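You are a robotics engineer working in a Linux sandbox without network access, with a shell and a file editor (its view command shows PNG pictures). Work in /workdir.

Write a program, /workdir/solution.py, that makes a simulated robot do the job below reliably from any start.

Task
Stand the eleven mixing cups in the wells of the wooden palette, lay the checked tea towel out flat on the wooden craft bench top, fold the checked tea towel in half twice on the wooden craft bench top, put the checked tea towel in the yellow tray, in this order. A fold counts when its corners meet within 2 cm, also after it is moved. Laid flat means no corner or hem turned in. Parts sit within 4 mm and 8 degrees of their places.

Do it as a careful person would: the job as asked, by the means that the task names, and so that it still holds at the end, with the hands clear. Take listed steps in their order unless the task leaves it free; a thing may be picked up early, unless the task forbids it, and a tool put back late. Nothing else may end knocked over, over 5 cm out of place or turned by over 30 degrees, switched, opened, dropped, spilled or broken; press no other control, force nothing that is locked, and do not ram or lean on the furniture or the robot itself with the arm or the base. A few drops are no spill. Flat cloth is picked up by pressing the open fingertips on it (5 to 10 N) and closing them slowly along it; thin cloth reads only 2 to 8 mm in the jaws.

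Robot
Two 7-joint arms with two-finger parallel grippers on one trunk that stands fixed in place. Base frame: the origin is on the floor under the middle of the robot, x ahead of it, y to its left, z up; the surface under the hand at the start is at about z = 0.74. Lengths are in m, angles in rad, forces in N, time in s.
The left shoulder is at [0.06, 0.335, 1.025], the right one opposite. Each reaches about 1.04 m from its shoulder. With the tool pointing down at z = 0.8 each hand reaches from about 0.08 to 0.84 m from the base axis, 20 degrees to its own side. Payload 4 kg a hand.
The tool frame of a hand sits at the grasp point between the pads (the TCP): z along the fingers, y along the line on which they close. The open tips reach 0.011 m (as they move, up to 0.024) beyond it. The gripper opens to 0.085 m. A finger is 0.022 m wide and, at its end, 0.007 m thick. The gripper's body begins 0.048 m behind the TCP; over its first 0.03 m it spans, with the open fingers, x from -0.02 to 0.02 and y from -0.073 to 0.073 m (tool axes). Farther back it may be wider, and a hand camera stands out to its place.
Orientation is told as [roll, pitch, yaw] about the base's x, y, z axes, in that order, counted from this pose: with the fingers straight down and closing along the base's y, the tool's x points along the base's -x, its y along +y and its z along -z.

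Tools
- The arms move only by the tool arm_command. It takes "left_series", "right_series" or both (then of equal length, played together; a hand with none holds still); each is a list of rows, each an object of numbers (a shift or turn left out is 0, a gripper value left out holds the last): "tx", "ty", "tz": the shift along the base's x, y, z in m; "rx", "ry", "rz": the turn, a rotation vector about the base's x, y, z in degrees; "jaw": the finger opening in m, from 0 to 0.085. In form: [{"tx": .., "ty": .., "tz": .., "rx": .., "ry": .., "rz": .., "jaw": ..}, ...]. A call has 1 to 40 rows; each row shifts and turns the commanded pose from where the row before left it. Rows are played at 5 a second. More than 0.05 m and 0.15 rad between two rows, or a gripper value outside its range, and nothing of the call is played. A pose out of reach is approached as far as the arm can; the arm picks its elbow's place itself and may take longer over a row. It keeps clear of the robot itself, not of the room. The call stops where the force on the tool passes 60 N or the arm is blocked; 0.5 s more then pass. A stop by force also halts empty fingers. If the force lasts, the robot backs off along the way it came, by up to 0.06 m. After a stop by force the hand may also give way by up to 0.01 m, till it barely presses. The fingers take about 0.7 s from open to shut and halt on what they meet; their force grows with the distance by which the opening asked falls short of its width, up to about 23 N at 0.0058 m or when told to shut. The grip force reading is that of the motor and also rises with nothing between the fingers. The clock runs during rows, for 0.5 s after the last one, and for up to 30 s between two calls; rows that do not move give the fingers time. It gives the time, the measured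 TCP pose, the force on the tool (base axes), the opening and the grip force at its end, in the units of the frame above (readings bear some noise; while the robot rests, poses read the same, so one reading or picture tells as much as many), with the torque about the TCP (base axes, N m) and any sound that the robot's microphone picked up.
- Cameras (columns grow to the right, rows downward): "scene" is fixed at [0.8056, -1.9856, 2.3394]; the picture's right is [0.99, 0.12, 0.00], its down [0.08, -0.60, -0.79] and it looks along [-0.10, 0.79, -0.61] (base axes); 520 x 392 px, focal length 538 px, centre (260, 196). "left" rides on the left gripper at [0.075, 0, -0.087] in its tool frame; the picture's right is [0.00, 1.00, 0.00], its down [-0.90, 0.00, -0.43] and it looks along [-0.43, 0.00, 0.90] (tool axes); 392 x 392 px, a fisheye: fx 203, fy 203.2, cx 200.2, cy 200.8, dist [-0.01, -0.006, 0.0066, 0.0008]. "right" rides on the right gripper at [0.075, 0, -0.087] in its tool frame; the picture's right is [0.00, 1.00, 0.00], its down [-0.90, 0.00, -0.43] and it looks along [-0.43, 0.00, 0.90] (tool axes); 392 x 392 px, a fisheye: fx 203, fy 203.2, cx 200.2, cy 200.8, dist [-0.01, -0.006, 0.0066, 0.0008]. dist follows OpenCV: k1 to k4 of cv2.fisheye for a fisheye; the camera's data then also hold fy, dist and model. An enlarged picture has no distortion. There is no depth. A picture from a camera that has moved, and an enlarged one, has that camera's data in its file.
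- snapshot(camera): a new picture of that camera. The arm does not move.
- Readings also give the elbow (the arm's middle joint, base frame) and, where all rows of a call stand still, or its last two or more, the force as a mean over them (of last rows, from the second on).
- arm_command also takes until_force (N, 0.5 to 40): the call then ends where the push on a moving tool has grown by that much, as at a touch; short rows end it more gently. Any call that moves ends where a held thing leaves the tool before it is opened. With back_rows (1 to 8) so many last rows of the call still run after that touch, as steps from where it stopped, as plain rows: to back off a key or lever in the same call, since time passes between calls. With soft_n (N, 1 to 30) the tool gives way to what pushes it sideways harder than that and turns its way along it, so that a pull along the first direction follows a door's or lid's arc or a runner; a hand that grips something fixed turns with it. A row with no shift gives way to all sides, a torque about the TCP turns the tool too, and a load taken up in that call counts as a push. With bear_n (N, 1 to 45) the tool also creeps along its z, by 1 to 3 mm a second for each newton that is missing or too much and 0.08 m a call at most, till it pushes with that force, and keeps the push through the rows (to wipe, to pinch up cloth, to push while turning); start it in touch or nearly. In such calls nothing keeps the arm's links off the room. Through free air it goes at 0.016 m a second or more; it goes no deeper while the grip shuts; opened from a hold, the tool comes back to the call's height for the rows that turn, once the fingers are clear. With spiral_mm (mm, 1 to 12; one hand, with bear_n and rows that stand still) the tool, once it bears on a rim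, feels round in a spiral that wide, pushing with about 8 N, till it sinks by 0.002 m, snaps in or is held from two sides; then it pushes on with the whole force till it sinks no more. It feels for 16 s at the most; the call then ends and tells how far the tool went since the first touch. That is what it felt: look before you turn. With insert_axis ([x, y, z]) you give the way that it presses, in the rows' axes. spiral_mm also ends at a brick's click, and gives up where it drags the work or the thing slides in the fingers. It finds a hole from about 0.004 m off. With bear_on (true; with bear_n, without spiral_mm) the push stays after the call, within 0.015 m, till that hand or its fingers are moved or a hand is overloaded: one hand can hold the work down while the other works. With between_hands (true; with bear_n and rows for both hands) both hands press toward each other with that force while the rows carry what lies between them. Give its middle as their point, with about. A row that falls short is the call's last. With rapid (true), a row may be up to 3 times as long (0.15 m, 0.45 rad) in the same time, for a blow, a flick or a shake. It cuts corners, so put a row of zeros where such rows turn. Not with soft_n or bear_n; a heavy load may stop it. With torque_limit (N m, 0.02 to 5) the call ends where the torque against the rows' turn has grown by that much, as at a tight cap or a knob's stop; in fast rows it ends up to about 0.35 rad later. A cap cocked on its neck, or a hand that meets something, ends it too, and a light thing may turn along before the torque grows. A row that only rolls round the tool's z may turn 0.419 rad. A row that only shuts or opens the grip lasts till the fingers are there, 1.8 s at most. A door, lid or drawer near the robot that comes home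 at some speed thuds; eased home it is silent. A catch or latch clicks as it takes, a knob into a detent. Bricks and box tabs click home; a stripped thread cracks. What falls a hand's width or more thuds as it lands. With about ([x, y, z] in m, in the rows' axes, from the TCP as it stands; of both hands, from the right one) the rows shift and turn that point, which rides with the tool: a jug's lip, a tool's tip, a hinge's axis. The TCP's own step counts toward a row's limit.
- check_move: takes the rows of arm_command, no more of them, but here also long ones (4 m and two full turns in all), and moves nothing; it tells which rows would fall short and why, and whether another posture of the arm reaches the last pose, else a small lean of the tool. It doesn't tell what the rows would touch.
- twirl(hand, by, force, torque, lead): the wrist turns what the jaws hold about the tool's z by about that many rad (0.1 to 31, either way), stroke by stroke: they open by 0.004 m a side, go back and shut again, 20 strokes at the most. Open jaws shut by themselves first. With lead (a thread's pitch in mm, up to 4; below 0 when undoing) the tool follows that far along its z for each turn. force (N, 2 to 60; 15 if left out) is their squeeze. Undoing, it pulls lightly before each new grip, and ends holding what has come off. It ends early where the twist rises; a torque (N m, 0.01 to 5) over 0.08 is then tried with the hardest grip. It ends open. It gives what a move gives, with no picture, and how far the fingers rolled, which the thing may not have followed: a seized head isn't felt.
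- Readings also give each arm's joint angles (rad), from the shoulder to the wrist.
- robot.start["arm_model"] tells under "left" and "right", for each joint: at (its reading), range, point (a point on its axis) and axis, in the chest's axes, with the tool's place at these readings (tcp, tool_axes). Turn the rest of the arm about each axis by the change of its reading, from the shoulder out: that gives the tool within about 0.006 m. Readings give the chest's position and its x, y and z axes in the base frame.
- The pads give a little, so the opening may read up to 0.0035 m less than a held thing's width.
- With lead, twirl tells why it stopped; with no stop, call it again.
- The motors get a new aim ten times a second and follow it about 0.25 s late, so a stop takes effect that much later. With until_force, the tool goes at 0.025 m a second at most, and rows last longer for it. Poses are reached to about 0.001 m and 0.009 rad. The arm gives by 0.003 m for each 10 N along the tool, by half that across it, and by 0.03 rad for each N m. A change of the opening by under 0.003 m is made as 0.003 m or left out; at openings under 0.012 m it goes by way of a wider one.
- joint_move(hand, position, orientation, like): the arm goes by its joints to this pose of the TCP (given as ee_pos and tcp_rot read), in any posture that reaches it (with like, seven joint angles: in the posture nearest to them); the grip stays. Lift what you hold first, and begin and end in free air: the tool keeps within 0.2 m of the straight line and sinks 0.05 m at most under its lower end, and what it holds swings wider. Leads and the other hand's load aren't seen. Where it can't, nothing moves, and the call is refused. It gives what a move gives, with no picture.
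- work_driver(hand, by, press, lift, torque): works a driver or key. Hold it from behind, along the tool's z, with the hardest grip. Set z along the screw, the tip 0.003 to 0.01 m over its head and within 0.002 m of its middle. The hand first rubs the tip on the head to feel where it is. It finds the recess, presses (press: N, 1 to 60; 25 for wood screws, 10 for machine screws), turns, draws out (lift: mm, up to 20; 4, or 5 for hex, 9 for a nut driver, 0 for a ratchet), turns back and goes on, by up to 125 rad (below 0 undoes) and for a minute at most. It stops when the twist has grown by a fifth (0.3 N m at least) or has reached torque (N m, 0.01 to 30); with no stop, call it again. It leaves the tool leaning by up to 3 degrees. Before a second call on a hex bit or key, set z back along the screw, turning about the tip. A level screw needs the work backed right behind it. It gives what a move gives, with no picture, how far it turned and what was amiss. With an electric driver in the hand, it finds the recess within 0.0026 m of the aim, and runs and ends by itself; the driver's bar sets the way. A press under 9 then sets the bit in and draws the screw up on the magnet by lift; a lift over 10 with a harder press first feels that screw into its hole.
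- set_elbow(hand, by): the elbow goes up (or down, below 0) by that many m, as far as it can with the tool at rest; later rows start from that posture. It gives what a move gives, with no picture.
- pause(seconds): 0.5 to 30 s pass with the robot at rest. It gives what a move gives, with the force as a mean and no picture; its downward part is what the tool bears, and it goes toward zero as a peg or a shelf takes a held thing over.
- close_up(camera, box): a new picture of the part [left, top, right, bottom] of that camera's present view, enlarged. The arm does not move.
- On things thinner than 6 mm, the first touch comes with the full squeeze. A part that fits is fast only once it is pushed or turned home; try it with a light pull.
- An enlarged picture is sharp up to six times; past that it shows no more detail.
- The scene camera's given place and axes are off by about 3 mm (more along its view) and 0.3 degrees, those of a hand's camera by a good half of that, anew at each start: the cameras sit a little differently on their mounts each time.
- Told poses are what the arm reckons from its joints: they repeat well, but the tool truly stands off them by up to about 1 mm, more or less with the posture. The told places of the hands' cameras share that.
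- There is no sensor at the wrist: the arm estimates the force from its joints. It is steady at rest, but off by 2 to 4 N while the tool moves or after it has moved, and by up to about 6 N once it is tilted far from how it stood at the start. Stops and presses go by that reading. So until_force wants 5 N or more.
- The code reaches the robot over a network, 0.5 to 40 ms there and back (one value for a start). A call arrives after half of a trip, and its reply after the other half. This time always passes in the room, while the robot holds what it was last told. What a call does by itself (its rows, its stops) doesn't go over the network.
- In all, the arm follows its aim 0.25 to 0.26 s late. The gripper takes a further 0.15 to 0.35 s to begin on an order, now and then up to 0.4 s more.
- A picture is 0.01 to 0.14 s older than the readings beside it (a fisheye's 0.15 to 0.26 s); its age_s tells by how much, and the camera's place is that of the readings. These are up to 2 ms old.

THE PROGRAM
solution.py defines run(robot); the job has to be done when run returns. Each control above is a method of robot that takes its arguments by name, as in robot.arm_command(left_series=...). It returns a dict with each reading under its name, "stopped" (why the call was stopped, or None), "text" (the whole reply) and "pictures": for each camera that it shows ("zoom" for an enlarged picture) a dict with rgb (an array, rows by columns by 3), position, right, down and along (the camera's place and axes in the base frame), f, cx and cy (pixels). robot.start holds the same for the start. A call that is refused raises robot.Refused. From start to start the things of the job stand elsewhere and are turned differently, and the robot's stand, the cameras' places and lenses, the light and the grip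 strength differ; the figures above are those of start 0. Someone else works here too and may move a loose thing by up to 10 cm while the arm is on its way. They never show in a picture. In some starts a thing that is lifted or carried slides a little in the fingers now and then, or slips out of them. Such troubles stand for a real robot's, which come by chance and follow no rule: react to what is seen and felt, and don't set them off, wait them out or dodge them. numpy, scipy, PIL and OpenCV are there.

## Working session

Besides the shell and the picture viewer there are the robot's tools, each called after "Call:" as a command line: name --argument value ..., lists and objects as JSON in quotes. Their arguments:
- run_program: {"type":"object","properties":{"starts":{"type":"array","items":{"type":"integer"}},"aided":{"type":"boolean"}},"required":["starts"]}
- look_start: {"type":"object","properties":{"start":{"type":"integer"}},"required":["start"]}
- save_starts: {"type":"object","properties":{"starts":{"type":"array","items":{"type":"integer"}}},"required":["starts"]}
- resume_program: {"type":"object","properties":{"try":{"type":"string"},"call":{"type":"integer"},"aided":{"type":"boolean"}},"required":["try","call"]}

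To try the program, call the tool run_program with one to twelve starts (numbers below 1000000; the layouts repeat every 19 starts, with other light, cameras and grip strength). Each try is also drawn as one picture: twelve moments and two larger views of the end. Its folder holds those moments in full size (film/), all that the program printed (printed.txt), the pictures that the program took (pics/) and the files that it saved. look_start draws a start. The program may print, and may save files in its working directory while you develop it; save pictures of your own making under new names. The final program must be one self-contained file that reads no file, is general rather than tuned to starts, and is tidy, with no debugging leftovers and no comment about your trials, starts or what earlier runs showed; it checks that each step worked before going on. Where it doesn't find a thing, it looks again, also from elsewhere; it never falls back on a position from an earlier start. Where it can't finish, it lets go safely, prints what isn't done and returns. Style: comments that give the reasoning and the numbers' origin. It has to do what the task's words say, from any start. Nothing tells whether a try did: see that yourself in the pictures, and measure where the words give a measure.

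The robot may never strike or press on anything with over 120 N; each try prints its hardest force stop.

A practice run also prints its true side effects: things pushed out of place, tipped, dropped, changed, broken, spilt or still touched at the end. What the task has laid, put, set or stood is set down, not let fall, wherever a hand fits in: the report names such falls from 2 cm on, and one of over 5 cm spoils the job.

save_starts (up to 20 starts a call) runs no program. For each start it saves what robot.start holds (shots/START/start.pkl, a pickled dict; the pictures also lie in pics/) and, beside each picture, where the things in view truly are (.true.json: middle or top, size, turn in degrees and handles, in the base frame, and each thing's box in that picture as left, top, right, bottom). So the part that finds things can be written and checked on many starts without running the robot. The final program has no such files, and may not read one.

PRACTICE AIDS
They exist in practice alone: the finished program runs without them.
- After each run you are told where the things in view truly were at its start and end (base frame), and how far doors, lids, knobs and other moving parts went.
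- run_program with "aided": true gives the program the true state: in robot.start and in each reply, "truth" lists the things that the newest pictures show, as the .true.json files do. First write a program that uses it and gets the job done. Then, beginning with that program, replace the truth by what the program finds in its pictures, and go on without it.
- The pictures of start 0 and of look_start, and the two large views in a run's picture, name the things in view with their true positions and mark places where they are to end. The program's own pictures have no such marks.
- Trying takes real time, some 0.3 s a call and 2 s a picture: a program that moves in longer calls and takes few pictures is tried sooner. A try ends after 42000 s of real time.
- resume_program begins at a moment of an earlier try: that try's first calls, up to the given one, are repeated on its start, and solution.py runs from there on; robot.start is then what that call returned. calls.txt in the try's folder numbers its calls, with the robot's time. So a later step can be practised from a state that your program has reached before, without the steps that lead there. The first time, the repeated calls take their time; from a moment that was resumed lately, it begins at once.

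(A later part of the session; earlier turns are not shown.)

```bash
cd /workdir && cat src/p0*.py src/p1*.py
```

```text
"""Stand eleven mixing cups in a palette, then spread, fold and put away a tea towel.

Everything is found with the two hand cameras: the scene camera stands somewhere else at
each start and may see next to nothing. Their pictures are projected onto level planes of
known height, which gives metric top views without any depth.

Lengths are in m, forces in N and angles in degrees, unless a comment says otherwise.
"""
import itertools
from dataclasses import dataclass, replace
from functools import cached_property

import cv2
import numpy as np
from scipy import ndimage
from scipy.optimize import least_squares, minimize
from scipy.spatial.transform import Rotation

HANDS = ("left", "right")
SIDE = {"left": 1, "right": -1}
OTHER = {"left": "right", "right": "left"}
UP = np.array([0.0, 0.0, 1.0])
BENCH_Z = 0.74  # from the robot's data sheet


class Trouble(Exception):
    """A step did not go as planned; the caller may look again and retry."""


class Slipped(Trouble):
    """What a hand held has left its fingers."""


class OutOfSight(Trouble):
    """A picture does not show what it was taken for."""


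def report(trouble):
    print(f"Trying again, because {trouble}.")
    log('TROUBLE', trouble)  # DEV


def unit(vector):
    vector = np.asarray(vector, float)
    return vector / max(np.linalg.norm(vector), 1e-12)


def direction(angle):
    """The level unit vector at this angle from the base's x."""
    return np.array([np.cos(np.radians(angle)), np.sin(np.radians(angle))])


def bearing(vector):
    return float(np.degrees(np.arctan2(vector[1], vector[0])))


def wrap(angle, about=0.0, period=360.0):
    """The equivalent of an angle that lies nearest to `about`."""
    return about + (angle - about + period / 2) % period - period / 2


def cross(a, b):
    return a[0] * b[1] - a[1] * b[0]


def at_height(xy, z):
    xy = np.asarray(xy, float)[..., :2]
    return np.concatenate([xy, np.full(xy.shape[:-1] + (1,), z)], axis=-1)


def climb(score, start, steps):
    """The parameters near `start` at which a score is highest; `steps` are the first strides."""
    simplex = np.vstack([np.zeros(len(steps)), np.eye(len(steps))])
    best = minimize(lambda x: -score(start + x * steps), simplex[0], method="Nelder-Mead",
                    options={"initial_simplex": simplex, "xatol": 0.03, "fatol": 1.0})
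    return start + best.x * steps
# ----------------------------------------------------------------------------------------
# Arms
#
# A pose is [x, y, z, heading, lean about x, lean about y] of the TCP. With no lean the
# fingers point down, the camera sits towards the heading and the jaws close across it.
# The heading is never wrapped, so a path cannot wind the wrist the wrong way round.
# ----------------------------------------------------------------------------------------

SHOULDER = {hand: np.array([0.06, 0.335 * SIDE[hand], 1.025]) for hand in HANDS}
UPPER_ARM, FOREARM, WRIST_TO_TCP = 0.421, 0.314, 0.310  # between the arm model's joints
WRIST_SPANS = 0.265, 0.722  # shoulder to wrist; the elbow's range allows 0.244 to 0.735
FINGER_WIDTH, FINGER_THICKNESS, JAW_MAX = 0.022, 0.007, 0.085
CAMERA_IN_TOOL = np.array([0.075, 0.0, -0.087])
ROW_KEYS = ("tx", "ty", "tz", "rx", "ry", "rz")
ROW_SHIFT, ROW_TURN, CALL_ROWS = 0.04, 8.3, 40  # inside arm_command's limits


def tip_length(opening):
    """How far the fingertips reach beyond the TCP: they swing on an arc, fitted to the
    data sheet's 0.024 m when shut and 0.011 m when open."""
    return 0.024 - 0.055 + np.sqrt(0.055 ** 2 - (opening / 2 - 0.007) ** 2)


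SHUT_TIP = (0.0, 0.0, tip_length(0.0))


def tool_axes(pose):
    lean = Rotation.from_rotvec([pose[4], pose[5], 0.0], degrees=True)
    turn = Rotation.from_euler("z", pose[3], degrees=True)
    return (lean * turn).as_matrix() @ np.diag([1.0, -1.0, -1.0])


def tool_pose(point, heading, lean=0.0, towards=None, offset=(0.0, 0.0, 0.0)):
    """The pose that puts `offset` (tool frame) at `point`, with the fingers swung by `lean`
    from straight down towards a bearing (by default the heading)."""
    x, y = lean * direction(heading if towards is None else towards)
    pose = np.array([0.0, 0.0, 0.0, heading, y, -x])
    pose[:3] = np.asarray(point, float) - tool_axes(pose) @ np.asarray(offset, float)
    return pose


def pose_of(position, axes, near_heading):
    """The pose that has these tool axes."""
    up = -axes[:, 2]
    lean = unit([-up[1], up[0], 0.0]) * np.arccos(np.clip(up[2], -1.0, 1.0))
    heading = bearing(Rotation.from_rotvec(-lean).apply(axes[:, 0]))
    return np.array([*position, wrap(heading, near_heading), *np.degrees(lean[:2])])


def shifted(pose, x=0.0, y=0.0, z=0.0):
    return pose + np.array([x, y, z, 0.0, 0.0, 0.0])


def azimuth(hand, point):
    """The heading at which the last joint is in the middle of its range."""
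    return bearing(np.asarray(point)[:2] - SHOULDER[hand][:2])


def wrist_offset(hand, pose):
    return pose[:3] - WRIST_TO_TCP * tool_axes(pose)[:, 2] - SHOULDER[hand]


def elbow_offset(wrist):
    """Where the elbow is when it points upward; both as seen from the shoulder."""
    span, along = np.linalg.norm(wrist), unit(wrist)
    cosine = min((UPPER_ARM ** 2 + span ** 2 - FOREARM ** 2) / (2 * UPPER_ARM * span), 1.0)
    return UPPER_ARM * (cosine * along + np.sqrt(1 - cosine ** 2) * unit(UP - along[2] * along))


def wrist_angles(hand, pose):
    """With the elbow up: how far the wrist is bent, and how far its last joint is turned."""
    wrist = wrist_offset(hand, pose)
    x, y, z = unit(wrist - elbow_offset(wrist)) @ tool_axes(pose)
    return bearing((z, np.hypot(x, y))), wrap(bearing((x, y)), pose[3] - azimuth(hand, pose))


def in_reach(hand, pose):
    """Whether elbow and wrist stay short of their ends; the wrist's is at 117 degrees."""
    span = np.linalg.norm(wrist_offset(hand, pose))
    return WRIST_SPANS[0] < span < WRIST_SPANS[1] and wrist_angles(hand, pose)[0] < 109


def clearance(poses):
    """The gap between the two arms, whose own guard lets the cameras touch. Each arm is a
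    chain of balls of 0.045 m radius; the one for the camera reaches 0.095 m from the axis."""
    balls = []
    for hand, pose in poses.items():
        wrist = wrist_offset(hand, pose)
        palm, camera = pose[:3] + [[0.0, 0.0, -0.05], [0.05, 0.0, -0.1]] @ tool_axes(pose).T
        joints = [palm, SHOULDER[hand] + wrist, SHOULDER[hand] + elbow_offset(wrist), SHOULDER[hand]]
        balls.append(np.vstack([camera, *(np.linspace(a, b, 12) for a, b in zip(joints, joints[1:]))]))
    return np.linalg.norm(balls[0][:, None] - balls[1], axis=-1).min() - 2 * 0.045


def drawn_in(hand, pose):
    """The nearest pose that the elbow's range allows: the straight way between two poses in
    reach may leave it."""
    wrist = wrist_offset(hand, pose)
    return shifted(pose, *(unit(wrist) * np.clip(np.linalg.norm(wrist), *WRIST_SPANS) - wrist))


def reaching_pose(hand, point, heading, offset):
    """A pose in free air, leaning away from the shoulder no more than the reach demands."""
    for lean in sorted(range(-40, 65, 5), key=abs):
        pose = tool_pose(point, heading, lean, azimuth(hand, point), offset)
        if in_reach(hand, pose):
            return pose
    raise Trouble(f"the {hand} hand cannot reach {np.round(point, 2)}")


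class Arms:
    """Absolute moves on top of arm_command's relative rows."""

    def __init__(self, robot):
        self.robot = robot
        self.readings = robot.start
        self.aim = {}      # the commanded pose, which the robot does not tell
        self.samples = {}  # how many readings that estimate rests on
        self.still = True
        if "t" not in self.readings: self.readings = robot.pause(seconds=0.5)  # DEV
        for hand in HANDS:
            self.resync(hand, 0.0)

    def call(self, control, **arguments):
        try:
            reply = getattr(self.robot, control)(**arguments)
        except self.robot.Refused as refusal:
            raise Trouble(f"{control} was refused: {refusal}") from refusal
        if "t" in reply:
            self.readings, self.still = reply, control == "pause"
        dev_call(control, arguments, reply)  # DEV
        return reply

    @property
    def time(self):
        return self.readings["t"]

    def opening(self, hand):
        return self.readings[f"{hand}_gripper_width"]

    def force(self, hand):
        return np.array(self.readings[f"{hand}_wrist_force"])

    def pose(self, hand, near_heading=None):
        """The measured pose."""
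        told = Rotation.from_euler("xyz", self.readings[f"{hand}_tcp_rot"]).as_matrix()
        return pose_of(self.readings[f"{hand}_ee_pos"], told @ np.diag([-1.0, 1.0, -1.0]),
                       self.aim[hand][3] if near_heading is None else near_heading)

    def resync(self, hand, near_heading=None):
        self.aim[hand] = self.pose(hand, near_heading)
        self.samples[hand] = 0

    def rows(self, paths, shift, turn):
        """Rows through the hands' waypoints, in step, and the pose that each row aims at."""
        aims = {hand: [self.aim[hand]] for hand in paths}
        for waypoints in zip(*(np.atleast_2d(path) for path in paths.values())):
            legs = [goal - aims[hand][-1] for hand, goal in zip(paths, waypoints)]
            need = max(max(np.linalg.norm(leg[:3]) / shift,
                           (abs(leg[3]) + np.linalg.norm(leg[4:])) / turn) for leg in legs)
            for hand, goal in zip(paths, waypoints):
                poses = np.linspace(aims[hand][-1], goal, int(need) + 2)[1:]
                aims[hand].extend(drawn_in(hand, pose) for pose in poses)
        rows = {hand: [] for hand in paths}
        for hand, poses in aims.items():
            for a, b in zip(poses, poses[1:]):
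                swing = Rotation.from_matrix(tool_axes(b) @ tool_axes(a).T)
                values = [*(b - a)[:3], *swing.as_rotvec(degrees=True)]
                rows[hand].append(dict(zip(ROW_KEYS, map(float, values))))
        return rows, aims

    def can_move(self, paths):
        rows, _ = self.rows(paths, 0.3, 45.0)
        reply = self.call("check_move", **{f"{hand}_series": rows[hand] for hand in paths})
        return not any("would fall short" in key for key in reply)

    def move(self, paths, jaw=(), step=ROW_SHIFT, rapid=False, **options):
        """Take each hand through its waypoints. Returns False if until_force ended the
        move, and raises Trouble if anything else kept a hand from arriving."""
        # Rapid rows turn no faster than others, since that would swing the elbow out.
        rows, aims = self.rows(paths, 2.5 * step if rapid else step, ROW_TURN)
        if rapid:
            options["rapid"] = True
            for hand in paths:
                self.raise_elbow(hand)
        for hand in paths:
            widths = jaw.get(hand, ()) if isinstance(jaw, dict) else jaw
            for row, width in zip(rows[hand], np.atleast_1d(widths)):
                row["jaw"] = float(width)
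        for first in range(0, len(next(iter(rows.values()))), CALL_ROWS):
            part = {f"{hand}_series": rows[hand][first:first + CALL_ROWS] for hand in paths}
            reply = self.call("arm_command", **part, **options)
            why = reply["stopped"] or next((f"{key}: {reply[key]}" for key in reply
                                            if "out of reach" in key), None)
            if why:
                for hand in paths:
                    passed = np.array(aims[hand][first:first + CALL_ROWS + 1])[:, 3]
                    self.resync(hand, (passed.min() + passed.max()) / 2)
                if "as much as was asked" in why:
                    return False
                raise (Slipped if "left the tool" in why else Trouble)(why)
        for hand in paths:
            if "bear_n" in options:  # the tool has crept off the path
                self.samples[hand] = 0
            # Readings scatter by 1 mm about the commanded pose, so they are averaged.
            goal = aims[hand][-1]
            self.samples[hand] = min(self.samples[hand] + 1, 6)
            self.aim[hand] = goal + (self.pose(hand, goal[3]) - goal) / self.samples[hand]
        return True

    def raise_elbow(self, hand):
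        """The elbow drifts as the arm picks its own posture, and a wall may stand 0.2 m beside it."""
        upright = SHOULDER[hand] + elbow_offset(wrist_offset(hand, self.pose(hand)))
        if np.linalg.norm(self.readings[f"{hand}_elbow"] - upright) > 0.08:
            log('  elbow', hand, self.readings[f"{hand}_elbow"] - upright)  # DEV
            self.call("set_elbow", hand=hand, by=0.1)

    def shift(self, hands, x=0.0, y=0.0, z=0.0, **options):
        return self.move({hand: shifted(self.aim[hand], x, y, z) for hand in hands}, **options)

    def set_jaws(self, hands, *widths, **options):
        """One standing row for each of the widths."""
        rows = [{"jaw": float(width)} for width in widths]
        reply = self.call("arm_command", **{f"{hand}_series": rows for hand in hands}, **options)
        if options or reply["stopped"]:
            for hand in hands:
                self.resync(hand)

    def settle(self):
        """Pictures are 0.25 s old, and that long before a move ends the hand is still under way."""
        if not self.still:
            self.call("pause", seconds=0.7)

    def is_flipped(self, hand):
        """Whether the wrist has bent through straight, which turns its range round."""
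        return np.cos(self.readings[f"{hand}_joint angles"][4]) < -0.5

    def go_home(self, hand):
        """Into a known posture, elbow up and every rolling joint near the middle of its
        range: the arms may start with the wrist wound almost to either of its ends."""
        self.call("joint_move", hand=hand, position=[0.42, 0.335 * SIDE[hand], 1.08],
                  orientation=[0.0, 0.0, np.pi], like=[0.0, 0.2, 0.0, 1.6, 0.0, 1.3, 0.0])
        self.resync(hand, 0.0)
```

```bash
cd /workdir && cat src/p7*.py
```

```text
# ----------------------------------------------------------------------------------------
# Handling the towel
# ----------------------------------------------------------------------------------------

PINCH_FORCE = 9       # the upper end of the 5 to 10 N that flat cloth wants
PLEAT_OPENING = 0.04  # a narrower pinch raises too little cloth, a wider one bunches it
CORNER_INSET = 0.035  # a corner pinched within 2.5 cm of its point may stay creased for good
LEAST_SPAN = 0.21     # at 0.185 m the two cameras touch
LEAST_CLEARANCE = 0.015
HEM_FLAP = 0.052      # from the hem to the inner finger; the outer one is just on the cloth


@dataclass
class Lane:
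    """The free strip of bench between the board and the tray."""
    edge_x: float
    right_y: float
    tray: Rectangle

    @property
    def left_y(self):
        return self.tray.corners[:, 1].min()

    @property
    def middle(self):
        return np.array([self.place(TOWEL_LENGTH)[0], (self.right_y + self.left_y) / 2])

    def place(self, depth):
        """Where the flat towel's centre belongs if it measures `depth` along x: clear of the
        bench's edge and the robot, within reach of upright hands, and next to the board."""
        spare = (TOWEL_LENGTH - depth) / 4
        return np.array([max(self.edge_x + 0.025, 0.36) + spare + depth / 2,
                         self.right_y + 0.04 + TOWEL_LENGTH / 2])

    def has_room(self, point):
        """Whether a finger can come down here, on the bench or in the tray."""
        in_lane = self.right_y + 0.01 < point[1] < self.left_y + 0.1 and point[0] > self.edge_x + 0.008
        from_tray = self.tray.outside(point)
        return from_tray < -0.018 or (in_lane and from_tray > 0.015)


@dataclass
class Grip:
    """Where a hand pinches up a pleat."""
    hand: str
    point: np.ndarray
    along: np.ndarray   # the pleat's direction; the cloth hangs straight if it faces the other hand
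    inward: np.ndarray  # from the hem into the cloth; zero where there is no hem to go by
    opening: float
    flap: float = 0.0   # the cloth between the hem and the inner finger
    heading: float = None  # if the hand is to keep it; else it turns to face the other hand
    lean: int = 0       # towards the heading, as far as the reach allows
    top: float = 0.0    # how high the cloth may be piled there
    travel: tuple = (0.0, 0.0)  # how far it is to slide, for which it needs reach too

    @classmethod
    def on_hem(cls, hand, hem_point, along, cloth_point, opening, flap):
        """One finger behind the other as seen from the hem."""
        inward = np.sign(cross(along, cloth_point - hem_point)) * direction(bearing(along) + 90)
        return cls(hand, hem_point + (flap - opening / 2) * inward, along, inward, opening, flap)

    @classmethod
    def on_tip(cls, hand, tip, inward, depth=0.055, opening=0.055):
        """Crosswise, this far in from a tip. Wide open, it takes hold of any number of layers."""
        return cls(hand, tip.point + depth * inward, inward, np.zeros(2), opening, top=0.1 * depth)

    @classmethod
    def on_corner(cls, hand, corner, inset):
        if not corner.real:
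            return cls.on_tip(hand, corner, corner.inward, 0.05)
        along, across = corner.hems
        return cls.on_hem(hand, corner.point + inset * along, along, corner.point + across,
                          PLEAT_OPENING, HEM_FLAP)

    def fingers(self):
        """Where the two open tips come down."""
        out = (self.opening + FINGER_THICKNESS) / 2 * direction(bearing(self.along) + 90)
        return self.point + [out, -out]

    def headings(self):
        """The heading for pinching, and the one that turns the pleat to the other hand. The
        camera goes on the inner side unless the wrist's range of 175 degrees forbids it."""
        if self.heading is not None:
            return self.heading, self.heading
        for flip in (0, 180):
            facing = (flip - 90) * SIDE[self.hand]
            heading = wrap(bearing(self.along) + flip, facing)
            if abs(heading - azimuth(self.hand, self.point)) < 155:
                break
        return heading, facing

    def pose(self, height):
        """With the open tips this high over the bench. Both tips must press alike, so the hand
        may lean only about the line on which they close."""
        heading = self.headings()[0]
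        for lean in sorted(range(-30, 35, 5), key=lambda lean: abs(lean - self.lean)):
            z = BENCH_Z + height + FINGER_WIDTH / 2 * abs(direction(lean)[1])
            pose = tool_pose(at_height(self.point, z), heading, lean, offset=(0, 0, tip_length(self.opening)))
            if in_reach(self.hand, pose) and in_reach(self.hand, shifted(pose, *self.travel)):
                return pose
        raise Trouble(f"the {self.hand} hand cannot pinch at {np.round(self.point, 2)}")


class Ridge:
    """A pleat right across the towel, which both hands move as one piece and lay along a way."""

    def __init__(self, grips, way):
        self.grips, self.way = grips, way
        self.middle = (grips[0].point + grips[1].point) / 2
        # It turns square to the way; in doubt so that the left hand comes to the left.
        angle = wrap(bearing(grips[0].point - grips[1].point), 90)
        self.turn = wrap(bearing(way) + 90, 90 + 0.7 * (angle - 90), 180) - angle

    def pose(self, grip, middle, height, tilt=0.0, turned=1.0):
        """At a station: the middle between the fingertips, their height, how far the crest is
        tilted forwards, and how much of the turn is made."""
        turn = Rotation.from_euler("z", turned * self.turn, degrees=True)
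        roll = Rotation.from_rotvec(tilt * np.cross(UP, at_height(self.way, 0)), degrees=True)
        axes = (roll * turn).as_matrix() @ tool_axes(tool_pose(np.zeros(3), grip.heading, grip.lean))
        corner = FINGER_WIDTH / 2 * abs(axes[2, 0])
        tip = at_height(middle, BENCH_Z + height + corner) + turn.apply(at_height(grip.point - self.middle, 0))
        return pose_of(tip - axes @ SHUT_TIP, axes, grip.heading + turned * self.turn)

    def paths(self, stations):
        return {grip.hand: [self.pose(grip, *station) for station in stations] for grip in self.grips}

    def can_follow(self, stations):
        """The last joint ends at 175 degrees, and it must spin where the wrist is nearly straight."""
        for station in stations:
            poses = {grip.hand: self.pose(grip, *station) for grip in self.grips}
            bends, twists = np.transpose([wrist_angles(hand, pose) for hand, pose in poses.items()])
            if bends.min() < 10 or np.abs(twists).max() > 155 or clearance(poses) < LEAST_CLEARANCE \
                    or not all(in_reach(hand, pose) for hand, pose in poses.items()):
                return False
        return True


class ClothHands:
    """What the hands can do with the towel."""

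    def __init__(self, eyes, lane):
        self.eyes, self.arms, self.lane = eyes, eyes.arms, lane
        self.held = {}
        self.track = lane.middle[1]  # the y between the hands while they hold the towel spread
        self.drawn = None  # the way in which it was drawn out, if one hand put it down last

    def rest(self, hand):
        self.arms.move({hand: resting_pose(hand, -90 * SIDE[hand])}, rapid=True)

    def look(self, spot=None, height=0.43, z=CLOTH_Z):
        """A sharp top view of the whole towel, which is searched for if it is not at the spot.
        The right camera is the calibrated one, but only the left one gets over the tray."""
        lane = self.lane
        search = [lane.middle, lane.tray.centre, lane.middle - [0, 0.3], lane.middle + [0.2, 0]]
        spot = search.pop(0) if spot is None else spot
        for centred in (False, True):
            view = None
            while view is None:
                hand = "left" if spot[1] > lane.left_y - 0.05 else "right"
                hand = OTHER[hand] if hand in self.held else hand
                poses = {hand: viewing_pose(hand, spot, height, -90 * SIDE[hand])}
                if not self.held:
                    poses[OTHER[hand]] = resting_pose(OTHER[hand], 90 * SIDE[hand])
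                self.arms.move(poses, jaw=JAW_MAX, rapid=True)
                pictures = [self.eyes.snapshot(hand)]
                try:
                    view = TowelView(pictures, (lane.edge_x - 0.02, spot[1] - 0.4),
                                     (1.0, spot[1] + 0.4), lane.edge_x)
                except OutOfSight:
                    if self.held or not search:
                        raise
                    spot = search.pop(0)
            low, high = view.edge.min(axis=0) - 0.025, view.edge.max(axis=0) + 0.025
            if self.held or centred or not view.cut_off.any():
                break
            spot = (low + high + view.edge[view.cut_off].mean(axis=0)) / 3
        pictures += self.eyes.tiles(hand, low, high, z)
        view = TowelView(pictures, low, high, lane.edge_x, z)
        dev_towel(view, pictures, lane)  # DEV
        return view

    def can_pinch(self, grips, onward=None):
        """Whether the hands can take these grips, and go on along paths."""
        try:
            paths = {grip.hand: [grip.pose(0.09), grip.pose(0.0)] for grip in grips}
        except Trouble:
            return False
        poses = {hand: self.arms.aim[hand] for hand in self.held}
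        poses.update({hand: path[-1] for hand, path in paths.items()})
        if len(poses) == 2 and clearance(poses) < LEAST_CLEARANCE:
            return False
        for hand, path in (onward or {}).items():
            paths[hand] += path
        fingers = np.vstack([grip.fingers() for grip in grips])
        return all(map(self.lane.has_room, fingers)) and self.arms.can_move(paths)

    def approach(self, grips):
        self.arms.move({grip.hand: grip.pose(0.09) for grip in grips}, rapid=True,
                       jaw={grip.hand: grip.opening for grip in grips})
        self.arms.move({grip.hand: [grip.pose(grip.top + height) for height in (0.025, 0.012, 0.005)]
                        for grip in grips})

    def slide(self, grips, *shifts):
        """Press the open tips on the cloth and slide it: it clings to them better than to the
        bench. Each of the shifts holds one vector for each grip, counted from its start."""
        self.approach(grips)
        hands = [grip.hand for grip in grips]
        self.arms.set_jaws(hands, *[grips[0].opening] * 3, bear_n=6)
        self.arms.move({hand: [shifted(self.arms.aim[hand], *shift) for shift in path]
                        for hand, *path in zip(hands, *shifts)}, step=0.015, bear_n=6)
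        log('slid', [self.arms.force(h) for h in hands])  # DEV
        self.arms.shift(hands, z=0.08)

    def press_tip(self, corner):
        """Stroke the shut fingers outwards over a corner whose tip stands up, and press it down."""
        hand = "left" if corner.point[1] > self.lane.middle[1] else "right"
        grip = Grip(hand, corner.point + 0.032 * corner.inward, direction(bearing(corner.inward) + 90),
                    np.zeros(2), 0.0, travel=-0.024 * corner.inward)
        log('== press', corner.point)  # DEV
        self.rest(OTHER[hand])
        if self.can_pinch([grip]):
            self.approach([grip])
            self.arms.shift([hand], *grip.travel, step=0.006)
            self.arms.set_jaws([hand], 0, 0, 0, bear_n=6)
            log('pressed', self.arms.force(hand), self.tip(hand))  # DEV
            self.arms.shift([hand], z=0.08)

    def pinch(self, grips):
        """Press the open tips on the cloth and shut them slowly. At a hem the hand moves inward
        as they shut, so that the inner finger stands still and pins the towel where it lies."""
        arms = self.arms
        self.approach(grips)
        steps = round(max(grip.opening for grip in grips) / 0.005)
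        pressing = 6 + round(max(grip.top for grip in grips) / 0.003)  # it creeps 3 mm a row
        series = {}
        for grip in grips:
            widths = np.linspace(grip.opening, 0, steps + 1)[1:]
            # A row without any shift would wait a second for the fingers.
            shift = at_height(grip.inward * grip.opening / 2 / steps, -0.0001)
            closing = [dict(zip(ROW_KEYS, shift.tolist()), jaw=width) for width in widths.tolist()]
            series[f"{grip.hand}_series"] = [{"jaw": grip.opening}] * pressing + closing + [{"jaw": 0}] * 3
        stopped = arms.call("arm_command", **series, bear_n=PINCH_FORCE)["stopped"]
        for grip in grips:
            arms.resync(grip.hand)
            self.held[grip.hand] = grip
        log('pinched', [(g.hand, g.point, arms.opening(g.hand), arms.force(g.hand), arms.aim[g.hand][2]) for g in grips])  # DEV
        if stopped:
            self.let_go(grip.hand for grip in grips)
            raise Slipped(stopped)
        self.check_hold(0.0013)
        arms.shift([grip.hand for grip in grips], z=0.02, step=0.011)
        log('  lifted', [arms.opening(g.hand) for g in grips])  # DEV
        self.check_hold(0.0013)
        self.drawn = np.zeros(2)

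    def check_hold(self, least=0.0005):
        """A full pleat keeps the jaws 1.5 mm or more apart; empty, they read 0."""
        for hand in self.held:
            if self.arms.opening(hand) < least:
                raise Slipped(f"the {hand} hand holds no cloth")

    def let_go(self, hands):
        hands = list(hands)
        self.arms.set_jaws(hands, 0.055)
        for hand in hands:
            self.held.pop(hand, None)
        self.arms.shift(hands, z=0.08, step=0.025)

    def holding_pose(self, hand, xy, height):
        return reaching_pose(hand, at_height(xy, BENCH_Z + height), self.held[hand].headings()[1], SHUT_TIP)

    def side_by_side(self, span, *stations):
        """Paths of both hands, a span apart, through stations given as (x, height)."""
        return {hand: [self.holding_pose(hand, (x, self.track + SIDE[hand] * span / 2), height)
                       for x, height in stations] for hand in HANDS}

    def plan_ridge(self, ends, opening, way, stations):
        """How to hold a ridge at its two ends: with the hands as upright as they can be if they
        are to take it through the stations without touching each other."""
        for leans in sorted(itertools.product(range(0, 40, 10), repeat=2), key=np.linalg.norm):
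            for order, flips in itertools.product((1, -1), itertools.product((1, -1), repeat=2)):
                grips = []
                for hand, point, lean, flip in zip(HANDS, ends[::order], leans, flips):
                    along = flip * unit(np.mean(ends, axis=0) - point)
                    heading = wrap(bearing(along), azimuth(hand, point))
                    grips.append(Grip(hand, point, along, np.zeros(2), opening, heading=heading, lean=flip * lean))
                ridge = Ridge(grips, way)
                if ridge.can_follow([(ridge.middle, 0, 0, 0), *stations]) \
                        and self.can_pinch(grips, ridge.paths(stations)):
                    log('  ridge', [(g.hand, g.point, round(g.heading), g.lean) for g in grips])  # DEV
                    return ridge
        raise Trouble("the two hands find no room on the towel")

    def clamp(self, ridge, stations):
        """Take a fold by its faces. The stations lead from above it down to the bench in front
        of it, on till it lies between the fingers, and on while they shut."""
        arms, opening = self.arms, ridge.grips[0].opening
        arms.move(ridge.paths(stations[:1]), jaw=opening, rapid=True)
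        arms.move(ridge.paths(stations[1:-2]), step=0.008)
        hand_shot(arms, 'left', 'in', (110, 150, 290, 330)); log_towel('in')  # DEV
        for station, width in zip(stations[-2:], (0.6 * opening, 0.2 * opening)):
            arms.move(ridge.paths([station]), jaw=width)
        arms.set_jaws(HANDS, 0, 0)
        self.held = {grip.hand: grip for grip in ridge.grips}
        hand_shot(arms, 'left', 'shut', (110, 150, 290, 330)); log('clamped', [(arms.opening(h), arms.force(h)) for h in HANDS]); log_towel('shut')  # DEV
        self.check_hold(0.0013)

    def carry(self, ridge, stations):
        self.arms.move(ridge.paths(stations), step=0.02)
        log('  tips', [self.tip(h) for h in self.held], [self.arms.opening(h) for h in self.held]); log_towel('carried')  # DEV
        self.check_hold()

    def leave(self, ridge):
        """Open the jaws a little and draw them off forwards, so that the ridge tips over that way."""
        self.arms.set_jaws(HANDS, 0.03)
        self.held.clear()
        self.arms.move({hand: [shifted(self.arms.aim[hand], *ahead * ridge.way, up)
                               for ahead, up in ((0.04, 0.025), (0.06, 0.09))] for hand in HANDS}, step=0.015)

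    def tip(self, hand):
        pose = self.arms.pose(hand)
        return pose[:3] + tool_axes(pose) @ SHUT_TIP

    def span(self):
        return np.linalg.norm(self.tip("left") - self.tip("right"))

    def diagonal(self, hand):
        """The far and the near end of a hand's longest way across the lane."""
        side, y = SIDE[hand], self.lane.middle[1]
        return np.array([[0.74, y - 0.13 * side], [max(self.lane.edge_x + 0.03, 0.33), y + 0.22 * side]])

    def trail(self, hand):
        """Let the towel hang from one hand, so that a corner is lowest, and draw it across the
        lane on a shallow slope: friction rolls that corner out flat. Returns the way drawn."""
        start, end = self.diagonal(hand)
        clear = TOWEL_DIAGONAL + 0.01
        self.arms.move({hand: [self.holding_pose(hand, self.lane.middle, 0.3),
                               self.holding_pose(hand, start, clear)]})
        log_towel('hang')  # DEV
        self.arms.move({hand: [self.holding_pose(hand, start, clear - 0.06),
                               self.holding_pose(hand, (start + end) / 2, 0.28),
                               self.holding_pose(hand, end, 0.13)]}, step=0.035)
        self.check_hold()
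        return start, end

    def put_down(self, hand):
        """Draw the towel out on the bench at its full length, and let go."""
        far, near = self.diagonal(hand)
        self.arms.move({hand: [self.holding_pose(hand, near, 0.34),
                               self.holding_pose(hand, far + 0.1 * (near - far), 0.03)]})
        self.let_go([hand])
        self.drawn = unit(far - near)

    def hang(self, way, span):
        """Lift the towel clear with both hands, at the place from which it will be laid. The
        hands swing into line about their middle, so that they keep their distance."""
        middle = self.lane.middle[0]
        top = (middle - 0.24 if way > 0 else middle + 0.27, TOWEL_LENGTH)
        paths = self.side_by_side(span, (middle, 0.25), top)
        halfway = {hand: (self.arms.aim[hand] + paths[hand][0]) / 2 for hand in HANDS}
        apart = (halfway["left"] - halfway["right"])[:3]
        for hand in HANDS:
            paths[hand].insert(0, shifted(halfway[hand], *SIDE[hand] * (span * unit(apart) - apart) / 2))
        self.arms.move(paths)
        self.check_hold()

    def stretch(self, way):
        """Hang the towel and draw it taut; returns a span at which it is just slack again."""
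        self.hang(way, max(self.span() - 0.015, LEAST_SPAN))
        more = (TOWEL_DIAGONAL - self.span()) / 2
        self.arms.move({hand: self.holding_pose(hand, self.tip(hand)[:2] + [0, SIDE[hand] * more], TOWEL_LENGTH)
                        for hand in HANDS}, step=0.005, until_force=6)
        log('  stretched', self.span(), self.arms.force('left'), self.arms.force('right')); log_towel()  # DEV
        self.check_hold()
        return max(self.span() - 0.012, LEAST_SPAN)

    def draw_over_edge(self, span, depth):
        """Let the lower hem hang 4 cm below the bench top and draw it up over the near edge,
        which catches and opens a tip that is tucked under too tightly to roll out."""
        edge, low = self.lane.edge_x, depth - HEM_FLAP - 0.045
        out = (edge - 0.028, low + 0.07)
        drawing = self.side_by_side(span, out, (out[0], low), (edge + 0.035, low), (edge + 0.15, low + 0.01))
        if self.arms.can_move(drawing):
            log('== edge')  # DEV
            self.arms.move(self.side_by_side(span, out), step=0.02)
            self.check_hold()
            self.arms.move(drawing, step=0.01)

    def lay(self, way, span, depth, end):
        """Lay down the towel, which hangs `depth` low, while the hands move to x = `end`: away
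        from the robot (way 1) or towards it (way -1)."""
        start, _, z = self.tip("left")
        if all(grip.flap for grip in self.held.values()):  # going back a little spreads the flap
            last = [(end + way * 0.02, 0.028), (end + way * 0.01, 0.012), (end - way * 0.008, 0.004)]
        else:  # a corner may dangle under a hand, and is not to be creased
            last = [(end - way * 0.03, 0.03), (end, 0.018)]
        self.arms.move(self.side_by_side(span, (start, min(depth - 0.02, z - BENCH_Z)), *last), step=0.03)
        log_towel('laid')  # DEV
        self.check_hold()
        self.let_go(HANDS)
```

```bash
cd /workdir && cat src/p6*.py src/p9*.py
```

```text
# ----------------------------------------------------------------------------------------
# Seeing the towel
#
# It measures 8 x 6 checks. A pink stripe runs along two sides of every check, and stripes
# are red where they cross. So one corner has a stripe along both its hems, the opposite
# one along neither, and the other two along one hem each.
# ----------------------------------------------------------------------------------------

CHECK, STRIPE = 0.0488, 0.0145
TOWEL_LENGTH, TOWEL_WIDTH = 8 * CHECK, 6 * CHECK
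TOWEL_DIAGONAL = np.hypot(TOWEL_LENGTH, TOWEL_WIDTH)
LAYER = 0.002
CLOTH_Z = BENCH_Z + LAYER
# The pattern's misfit is 0.06 to 0.13 at a flat corner and up to 0.2 at a wavy one. Where a
# fold only looks like a corner, it is 0.22 or more.
REAL_MISFIT = 0.21


def stripe_at(distance):
    """1 on a stripe and 0 off it, at this distance from a striped hem; blurred like a picture."""
    off_middle = np.abs(wrap(distance - STRIPE / 2, period=CHECK))
    return np.clip(0.5 + (STRIPE / 2 - off_middle) / 0.004, 0.0, 1.0)


@dataclass
class Corner:
    """A point that juts out of the towel's outline."""
    point: np.ndarray
    hems: np.ndarray  # unit vectors along its two sides
    stripes: tuple    # for each, 1 if it sets out across a stripe, and -1 if across white
    misfit: float     # how unlike a real, flat corner it looks

    @property
    def real(self):
        return self.misfit < REAL_MISFIT

    @property
    def inward(self):
        return unit(self.hems.sum(axis=0))

    def facing(self, point):
        """The same corner, with that hem first which leads towards a point."""
        order = 1 if (self.hems[0] - self.hems[1]) @ (point - self.point) > 0 else -1
        return Corner(self.point, self.hems[::order], self.stripes[::order], self.misfit)


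@dataclass
class Hem:
    """A stretch of hem by which the towel can be lifted."""
    ends: tuple  # as corners that face each other; the first one is real
    length: float

    @property
    def flat(self):
        return self.ends[1].real


class TowelView(TopView):
    """A top view with the towel picked out."""

    def __init__(self, pictures, low, high, edge_x, z=CLOTH_Z):
        super().__init__(pictures, low, high, z, 0.001)
        usable = self.seen & (self.xy[..., 0] > edge_x)
        usable &= self.brightness > np.median(self.brightness[usable]) - 0.95  # no grippers
        # Wood is no more red than yellow; the squares are by 0.8, or by 0.5 when blurred.
        squares = opened(usable & (self.redness - self.yellowness > 0.35), 2)
        if self.area(squares) < STRIPE ** 2:
            raise OutOfSight("the towel is not in sight")
        # The cloth next to the red squares shows what its colours are in this light.
        beside = usable & (cv2.dilate(squares.astype(np.uint8), disc(12)) > 0)
        beside &= ~squares
        cloth_level = np.percentile(self.yellowness[beside], 35)
        paleness = np.clip((cloth_level + 0.16 - self.yellowness) / 0.12, 0.0, 1.0)
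        pale = usable & (paleness > 0.5)
        pale &= self.redness > np.percentile(self.redness[beside & pale], 15) - 0.17  # not green
        pale = opened(pale | squares, 2)
        self.cloth = ndimage.binary_fill_holes(largest_part(closed(pale, 2), squares))
        self.bare = usable & (paleness < 0.5)
        self.cover = cv2.GaussianBlur(np.float32(~self.bare | self.cloth), (0, 0), 1.5)
        # 0 for white, 1 for pink and 2 for red: the number of stripes at each place.
        white = np.percentile(self.redness[self.cloth], 25)
        self.stripes = np.interp(self.redness - white, [0.0, 0.165, 0.8], [0, 1, 2])
        self.edge = self.outline(self.cloth)
        self.centre = self.xy[self.cloth].mean(axis=0)
        self.cut_off = self.sample(ndimage.distance_transform_edt(self.seen), self.edge) < 6

    @cached_property
    def corners(self):
        """The sharp points of the outline, those most like a real corner first."""
        edge = ndimage.gaussian_filter1d(self.edge, 2.0, axis=0, mode="wrap")
        ahead, behind = np.roll(edge, -18, axis=0) - edge, np.roll(edge, 18, axis=0) - edge
        angles = np.degrees(np.arctan2(cross(ahead.T, behind.T), (ahead * behind).sum(axis=1)))
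        angles %= 360
        sharpest = angles == ndimage.minimum_filter1d(angles, 25, mode="wrap")
        sharpest &= ~self.cut_off
        found = [self.match_corner(edge[i], bearing(ahead[i]), bearing(ahead[i]) + angles[i])
                 for i in np.flatnonzero(sharpest & (angles < max(135, angles.min() + 15)))]
        if not found:
            raise OutOfSight("no tip of the towel shows")
        return sorted(found, key=lambda corner: corner.misfit)

    def shortfall(self, point):
        """How near the outline comes to a point."""
        return np.linalg.norm(self.edge - point, axis=1).min()

    def match_pattern(self, guess, u, v, depth, phase=0.0):
        """Fit a patch of the pattern, and any bare bench beside it, near a guess. Its points
        lie u and v along the guess's hems, and `depth` inside the cloth's edge."""
        on_cloth, by_hem = depth > 0.002, (depth < 0.01) & (u + v < 0.045) & (depth.min() < 0)
        cover = np.clip(0.5 + depth[by_hem] / 0.004, 0.0, 1.0)
        pattern = stripe_at(guess.stripes[0] * (u + phase)) + stripe_at(guess.stripes[1] * v)

        def placed(fit):
            hems = direction([bearing(hem) for hem in guess.hems] + fit[2:4]).T
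            return guess.point + fit[:2], hems

        def misfits(fit):
            point, hems = placed(fit)
            xy = point + (np.stack([u, v], axis=1) * (1 + fit[4:])) @ hems
            return np.concatenate([
                (self.sample(self.stripes, xy) - pattern)[on_cloth] / np.sqrt(on_cloth.sum()),
                (self.sample(self.cover, xy[by_hem]) - cover) / np.sqrt(2 * by_hem.sum() + 1),
                # Cloth shears and wrinkles a little, but hardly stretches.
                [0.4 * hems[0] @ hems[1], *fit[4:]]])

        best = least_squares(misfits, np.zeros(6), x_scale=[0.002, 0.002, 4, 4, 0.05, 0.05],
                             max_nfev=20, ftol=1e-3)
        return Corner(*placed(best.x), guess.stripes, float(np.linalg.norm(best.fun)))

    def match_corner(self, point, first, second):
        """The kind of corner that best fits a point of the outline whose sides run at these
        bearings."""
        u, v = np.mgrid[-0.009:0.075:0.003, -0.009:0.075:0.003]
        u, v = u[u + v < 0.105], v[u + v < 0.105]
        square = direction((first + second) / 2 + np.array([-45, 45])).T
        corner = min((self.match_pattern(Corner(point, square, stripes, 0), u, v, np.minimum(u, v))
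                      for stripes in itertools.product((1, -1), repeat=2)),
                     key=lambda match: match.misfit)
        # The pattern fits a corner whose very tip is turned in, but the outline stops short.
        corner.misfit += 15 * max(self.shortfall(corner.point) - 0.005, 0)
        if not corner.real:
            corner.point, corner.hems = point, direction([first, second]).T
        return corner

    def follow_hem(self, corner):
        """Follow a real corner's first hem, half a check at a time, as far as the pattern fits,
        and yield the stretches that end beside the bare bench. If nothing lies across the hem,
        the one to the crumpled tip at its other end comes last."""
        u, v = (grid.ravel() for grid in np.mgrid[-0.058:-0.003:0.003, 0.003:0.058:0.003])
        length, stride = 1.5 * CHECK, CHECK / 2
        end = replace(corner, point=corner.point + length * corner.hems[0])
        while length < TOWEL_LENGTH - stride / 2:
            guess = replace(end, point=end.point + stride * end.hems[0])
            match = self.match_pattern(guess, u, v, v, length + stride)
            if match.misfit > 0.3 or np.linalg.norm(match.point - guess.point) > 0.008:
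                break
            end, length = match, length + stride
            beside, within = [[-0.005, -0.01], [-0.03, -0.01]], [[-0.006, 0.006]]
            if end.real and self.is_bare(end.point + beside @ end.hems) \
                    and not self.is_bare(end.point + within @ end.hems):
                yield Hem((corner, replace(end, hems=end.hems * [[-1], [1]])), length)
        for tip in self.corners:
            chord = tip.point - corner.point
            distance = np.linalg.norm(chord)
            if not tip.real and length < distance < TOWEL_LENGTH + 0.02 \
                    and chord @ corner.hems[0] > distance * np.cos(np.radians(14)):
                beside = np.linspace(corner.point, tip.point, 10) - 0.02 * corner.hems[1]
                if length > 0.6 * distance or self.is_bare(beside):
                    yield Hem((corner, tip), distance)

    @cached_property
    def box(self):
        return Rectangle.around(self.edge)

    def extent(self, axis, across):
        """Where the outline begins and ends along the base's x (axis 0) or y, at a place across it."""
        band = self.edge[np.abs(self.edge[:, 1 - axis] - across) < 0.012, axis]
        if len(band) < 20:
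            raise OutOfSight("the towel's outline has a gap")
        return np.array([np.median(band[side * (band - self.centre[axis]) > 0]) for side in (-1, 1)])

    @cached_property
    def outer_corners(self):
        """The corners nearest to those of the box: near right, far right, far left, near left."""
        points = sorted(self.box.corners, key=lambda point: bearing(point - self.box.centre))
        return [min(self.corners, key=lambda corner, point=point: np.linalg.norm(corner.point - point))
                for point in points]

    @property
    def share(self):
        """How much of the towel's area it covers."""
        return self.area(self.cloth) / (TOWEL_LENGTH * TOWEL_WIDTH)

    @property
    def is_open(self):
        """Whether no more than a small corner can be turned in."""
        return bool(self.share > 0.97)

    def is_bare(self, points):
        return self.sample(self.cover, points).mean() < 0.25

    def is_whole(self, hem):
        end = hem.ends[1]
        return hem.flat and self.is_bare(end.point + [[-0.01, 0.01], [-0.01, 0.03]] @ end.hems)

    @cached_property
    def hems(self):
        """The best first: a whole hem, else the longest; a crumpled end counts against it."""
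        def merit(hem):
            quality = 1 + 2 * self.is_whole(hem) - sum(end.misfit for end in hem.ends)
            return hem.length + CHECK * hem.flat * quality

        found = [hem for corner in self.corners if corner.real for along in corner.hems
                 for hem in self.follow_hem(corner.facing(corner.point + along))]
        return sorted(found, key=merit, reverse=True)


@dataclass
class TopLayer:
    """The uppermost layer of the flat or folded towel. A place on it is counted from one of its
    corners, along the long hem and along the short one."""
    view: TowelView
    axes: np.ndarray
    stripes: np.ndarray  # as those of a corner
    size: np.ndarray

    @classmethod
    def of_flat(cls, view):
        corner = min(view.outer_corners, key=lambda corner: corner.misfit)
        axes = view.box.axes * np.sign(view.box.axes @ (view.centre - corner.point))[:, None]
        stripes = corner.facing(corner.point + axes[0]).stripes
        return cls(view, axes, np.array(stripes), np.array([TOWEL_LENGTH, TOWEL_WIDTH]))

    def seen_in(self, view):
        """The same layer in a new view, with its corner at the far right."""
        left = view.box.leftward[0]
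        return replace(self, view=view, axes=np.array([direction(bearing(left) + 90), left]))

    def find(self, place):
        """Where a place lies, by the phase of the stripes in the check around it. The outline
        alone would be misled by wrinkles, and by lower layers that stick out."""
        view = self.view
        guess = view.centre + (place - self.size / 2) @ self.axes
        local = (view.xy[view.cloth] - guess) @ self.axes.T
        weights = view.stripes[view.cloth] * (np.abs(local).max(axis=1) < CHECK / 2)
        wave = weights @ np.exp(2j * np.pi * (local + place - self.stripes * STRIPE / 2) / CHECK)
        return guess + np.angle(wave) / (2 * np.pi) * CHECK @ self.axes

    def outline(self):
        """That of all layers, as places on this one."""
        places = np.array(list(itertools.product(
            *(np.linspace(0.04, side - 0.04, round(side / CHECK)) for side in self.size))))
        points = at_height([self.find(place) for place in places], 1)
        return at_height(self.view.edge, 1) @ np.linalg.lstsq(points, places, rcond=None)[0]

    def least_gap(self):
        """How near the four corners of the once folded towel can come in the second fold, whose
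        inner layer gains 8 mm. A lower layer that lies askew shows on one side; where it is
        too short to show, its hem is the mirror image of the top one in the crest."""
        u, v = self.outline().T
        by_hem = (u > 0.005) & (u < 0.04)
        leftward = TOWEL_WIDTH - sum(np.median(v[by_hem & (side * (v - 0.15) > 0)]) for side in (-1, 1))
        offsets = []
        for across in (0.035, TOWEL_WIDTH - 0.035):
            hem, crest = (np.median(u[(np.abs(v - across) < 0.02) & (side * (u - 0.1) > 0)]) for side in (-1, 1))
            mirrored = 2 * crest - TOWEL_LENGTH + 0.006  # the crest takes up 6 mm
            offsets.append(hem if hem < -0.003 else max(mirrored, 0))
            log('  strip', round(hem * 1000, 1), round(mirrored * 1000, 1), 'leftward', round(leftward * 1000, 1))  # DEV
        return np.hypot(np.abs(offsets).max(), max(abs(leftward), abs(leftward + 0.008)))

    def corner_gap(self):
        """How far apart the four corners of the twice folded towel lie. A longer layer shows in
        the outline. The lowest one may be shorter and hidden, but its corner is the mirror
        image of the top one in the second fold."""
        u, v = self.outline().T
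        # A corner ends 1 to 2 mm short of where its hems would meet.
        top, longest = 0.0015 + np.array([(0, 0), (u[v < 0.04].min(), v[u < 0.04].min())])
        on_fold = (v > 0.75 * self.size[1]) & (u > 0.015) & (u < 0.15)
        slope, width = np.polyfit(u[on_fold], v[on_fold], 1)
        mirrored = -slope * TOWEL_WIDTH, 2 * width - TOWEL_WIDTH + 0.01  # the loop takes up 1 cm
        lowest = np.clip(mirrored, longest, (max(u.max() - self.size[0], longest[0]), np.inf))
        log('  layers', (np.array([top, longest, lowest]) * 1000).round().tolist())  # DEV
        return max(np.linalg.norm(a - b) for a, b in itertools.combinations((top, longest, lowest), 2))

    def fills_its_size(self):
        """Layers that miss each other by 2 cm make the towel 1 cm larger if they lie in line,
        and widen the box around it if they lie askew."""
        view = self.view
        sides = np.sqrt(12 * np.linalg.eigvalsh(np.cov(view.xy[view.cloth].T)))  # of a rectangle
        body, box = sides - sorted(self.size), np.sort(view.box.size) - sorted(self.size)
        dev_gap(view, body, box)  # DEV
        return np.abs(body).max() < 0.009 and box.max() < 0.017
# ----------------------------------------------------------------------------------------
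# The job
# ----------------------------------------------------------------------------------------

STEPS = STAND, SPREAD, FOLD, PUT_AWAY = ("stand the cups in the wells", "lay the towel out flat",
                                         "fold the towel twice", "put the towel in the tray")
LANE_WIDTH = TOWEL_LENGTH + 0.12  # at first there may be as little as 0.26 m
CORNER_GAP = 0.0175  # the 2 cm allowed, less the error of measuring it


class TowelJob:
    """The tray is slid aside to make room for the flat towel, and put back afterwards."""

    def __init__(self, eyes, board, edge_x, done):
        self.eyes, self.done = eyes, done
        eyes.arms.move({"right": resting_pose("right", 90)}, rapid=True)
        tray, _ = find_tray(eyes)
        self.lane = Lane(edge_x, board.corners[:, 1].max(), tray)
        self.hands = ClothHands(eyes, self.lane)
        self.tray_home = tray
        spare = max(self.lane.right_y + LANE_WIDTH + TRAY_SIZE[1] / 2 - tray.centre[1], 0)
        self.tray_aside = Rectangle(tray.centre + [0, spare], 0.0, TRAY_SIZE)

    def may_start_afresh(self):
        return self.eyes.arms.time < TIME_LIMIT - 500

    def move_tray(self, goal):
        recover(self.hands)
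        self.hands.rest("right")
        tray, _ = find_tray(self.eyes, self.lane.tray.centre)
        self.lane.tray = slide_tray(self.eyes, tray, goal)

    def check_folds(self, packet):
        """A fold that is amiss cannot be mended. Only if there is no time to spread the towel
        afresh is it put away as it is."""
        self.done.discard(FOLD)
        log('RESULT est', round(1000 * packet.corner_gap(), 1))  # DEV
        if packet.fills_its_size() and packet.corner_gap() < CORNER_GAP:
            self.done.add(FOLD)
        elif self.may_start_afresh():
            raise Trouble("the corners of the folded towel do not meet")

    def check_in_tray(self, packet):
        tray = self.lane.tray
        packet = packet.seen_in(self.hands.look(tray.centre, 0.3, TRAY_FLOOR_Z + 4 * LAYER))
        log('in tray by', tray.outside(packet.view.edge).max())  # DEV
        self.check_folds(packet)
        if tray.outside(packet.view.edge).max() > 0:
            raise Trouble("the towel is not all in the tray")

    def put_away(self, packet):
        view = packet.view
        beside = [view.box.centre[0], view.edge[:, 1].max() + 0.09 + TRAY_SIZE[1] / 2]
        self.move_tray(Rectangle(np.array(beside), 0.0, TRAY_SIZE))
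        for _ in range(3):
            view = self.hands.look(view.centre, 0.3, CLOTH_Z + 3 * LAYER)
            self.check_folds(packet.seen_in(view))
            try:
                put_in_tray(self.hands, view)
                break
            except Slipped as trouble:
                report(trouble)
                recover(self.hands)
        self.check_in_tray(packet)
        self.move_tray(self.tray_home)
        self.check_in_tray(packet)
        self.done.add(PUT_AWAY)

    def attempt(self):
        self.done -= {SPREAD, FOLD}
        self.move_tray(self.tray_aside)
        view = spread(self.hands)
        log('FLAT')  # DEV
        if lies_flat(view, FLAT_MISFIT + 0.07):
            self.done.add(SPREAD)
        strip = fold_once(self.hands, TopLayer.of_flat(view))
        if not strip.fills_its_size():
            raise Trouble("the corners of the first fold do not meet")
        packet = fold_again(self.hands, strip)
        self.check_folds(packet)
        self.put_away(packet)

    def do(self):
        for _ in range(10):
            try:
                self.attempt()
                return
            except Trouble as trouble:
                if not self.may_start_afresh():
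                    print(f"Leaving the towel, because {trouble}.")
                    break
                report(trouble)
        self.done.discard(FOLD)
        self.move_tray(self.tray_home)


def withdraw(arms):
    """Set down whatever a hand may still hold, let go and clear the bench."""
    for hand in HANDS:
        try:
            if arms.opening(hand) > 0.0005 and arms.readings[f"{hand}_gripper_force"] > 5:
                height = arms.aim[hand][2] - BENCH_Z - tip_length(0.0)
                arms.shift([hand], z=0.01 - height, until_force=8)
                arms.set_jaws([hand], arms.opening(hand) + 0.012)
            arms.shift([hand], z=max(BENCH_Z + 0.2 - arms.aim[hand][2], 0.0))
        except Trouble as trouble:
            print(f"The {hand} hand stays where it is, because {trouble}.")


def run(robot):
    eyes = Eyes(Arms(robot))
    done = set()
    try:
        for hand in reversed(HANDS):
            eyes.arms.go_home(hand)
            eyes.balance(hand)
        eyes.arms.move({"left": resting_pose("left")}, rapid=True)
        cups = CupJob(eyes)
        cups.do()
        dev_cups_result(eyes, cups)  # DEV
        done.add(STAND)
        towel = TowelJob(eyes, cups.board, cups.edge_x, done)
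        DEV['towel'] = towel  # DEV
        towel.do()
        towel.hands.rest("left")
        done.discard(STAND)
        cups.do()  # the swinging towel may have brushed one
        dev_cups_result(eyes, cups)  # DEV
        done.add(STAND)
    except Trouble as trouble:
        print(f"Stopping, because {trouble}.")
        log('STOP', trouble)  # DEV
        withdraw(eyes.arms)
    for step in STEPS:
        print(f"{'Done' if step in done else 'NOT done'}: {step}.")
```

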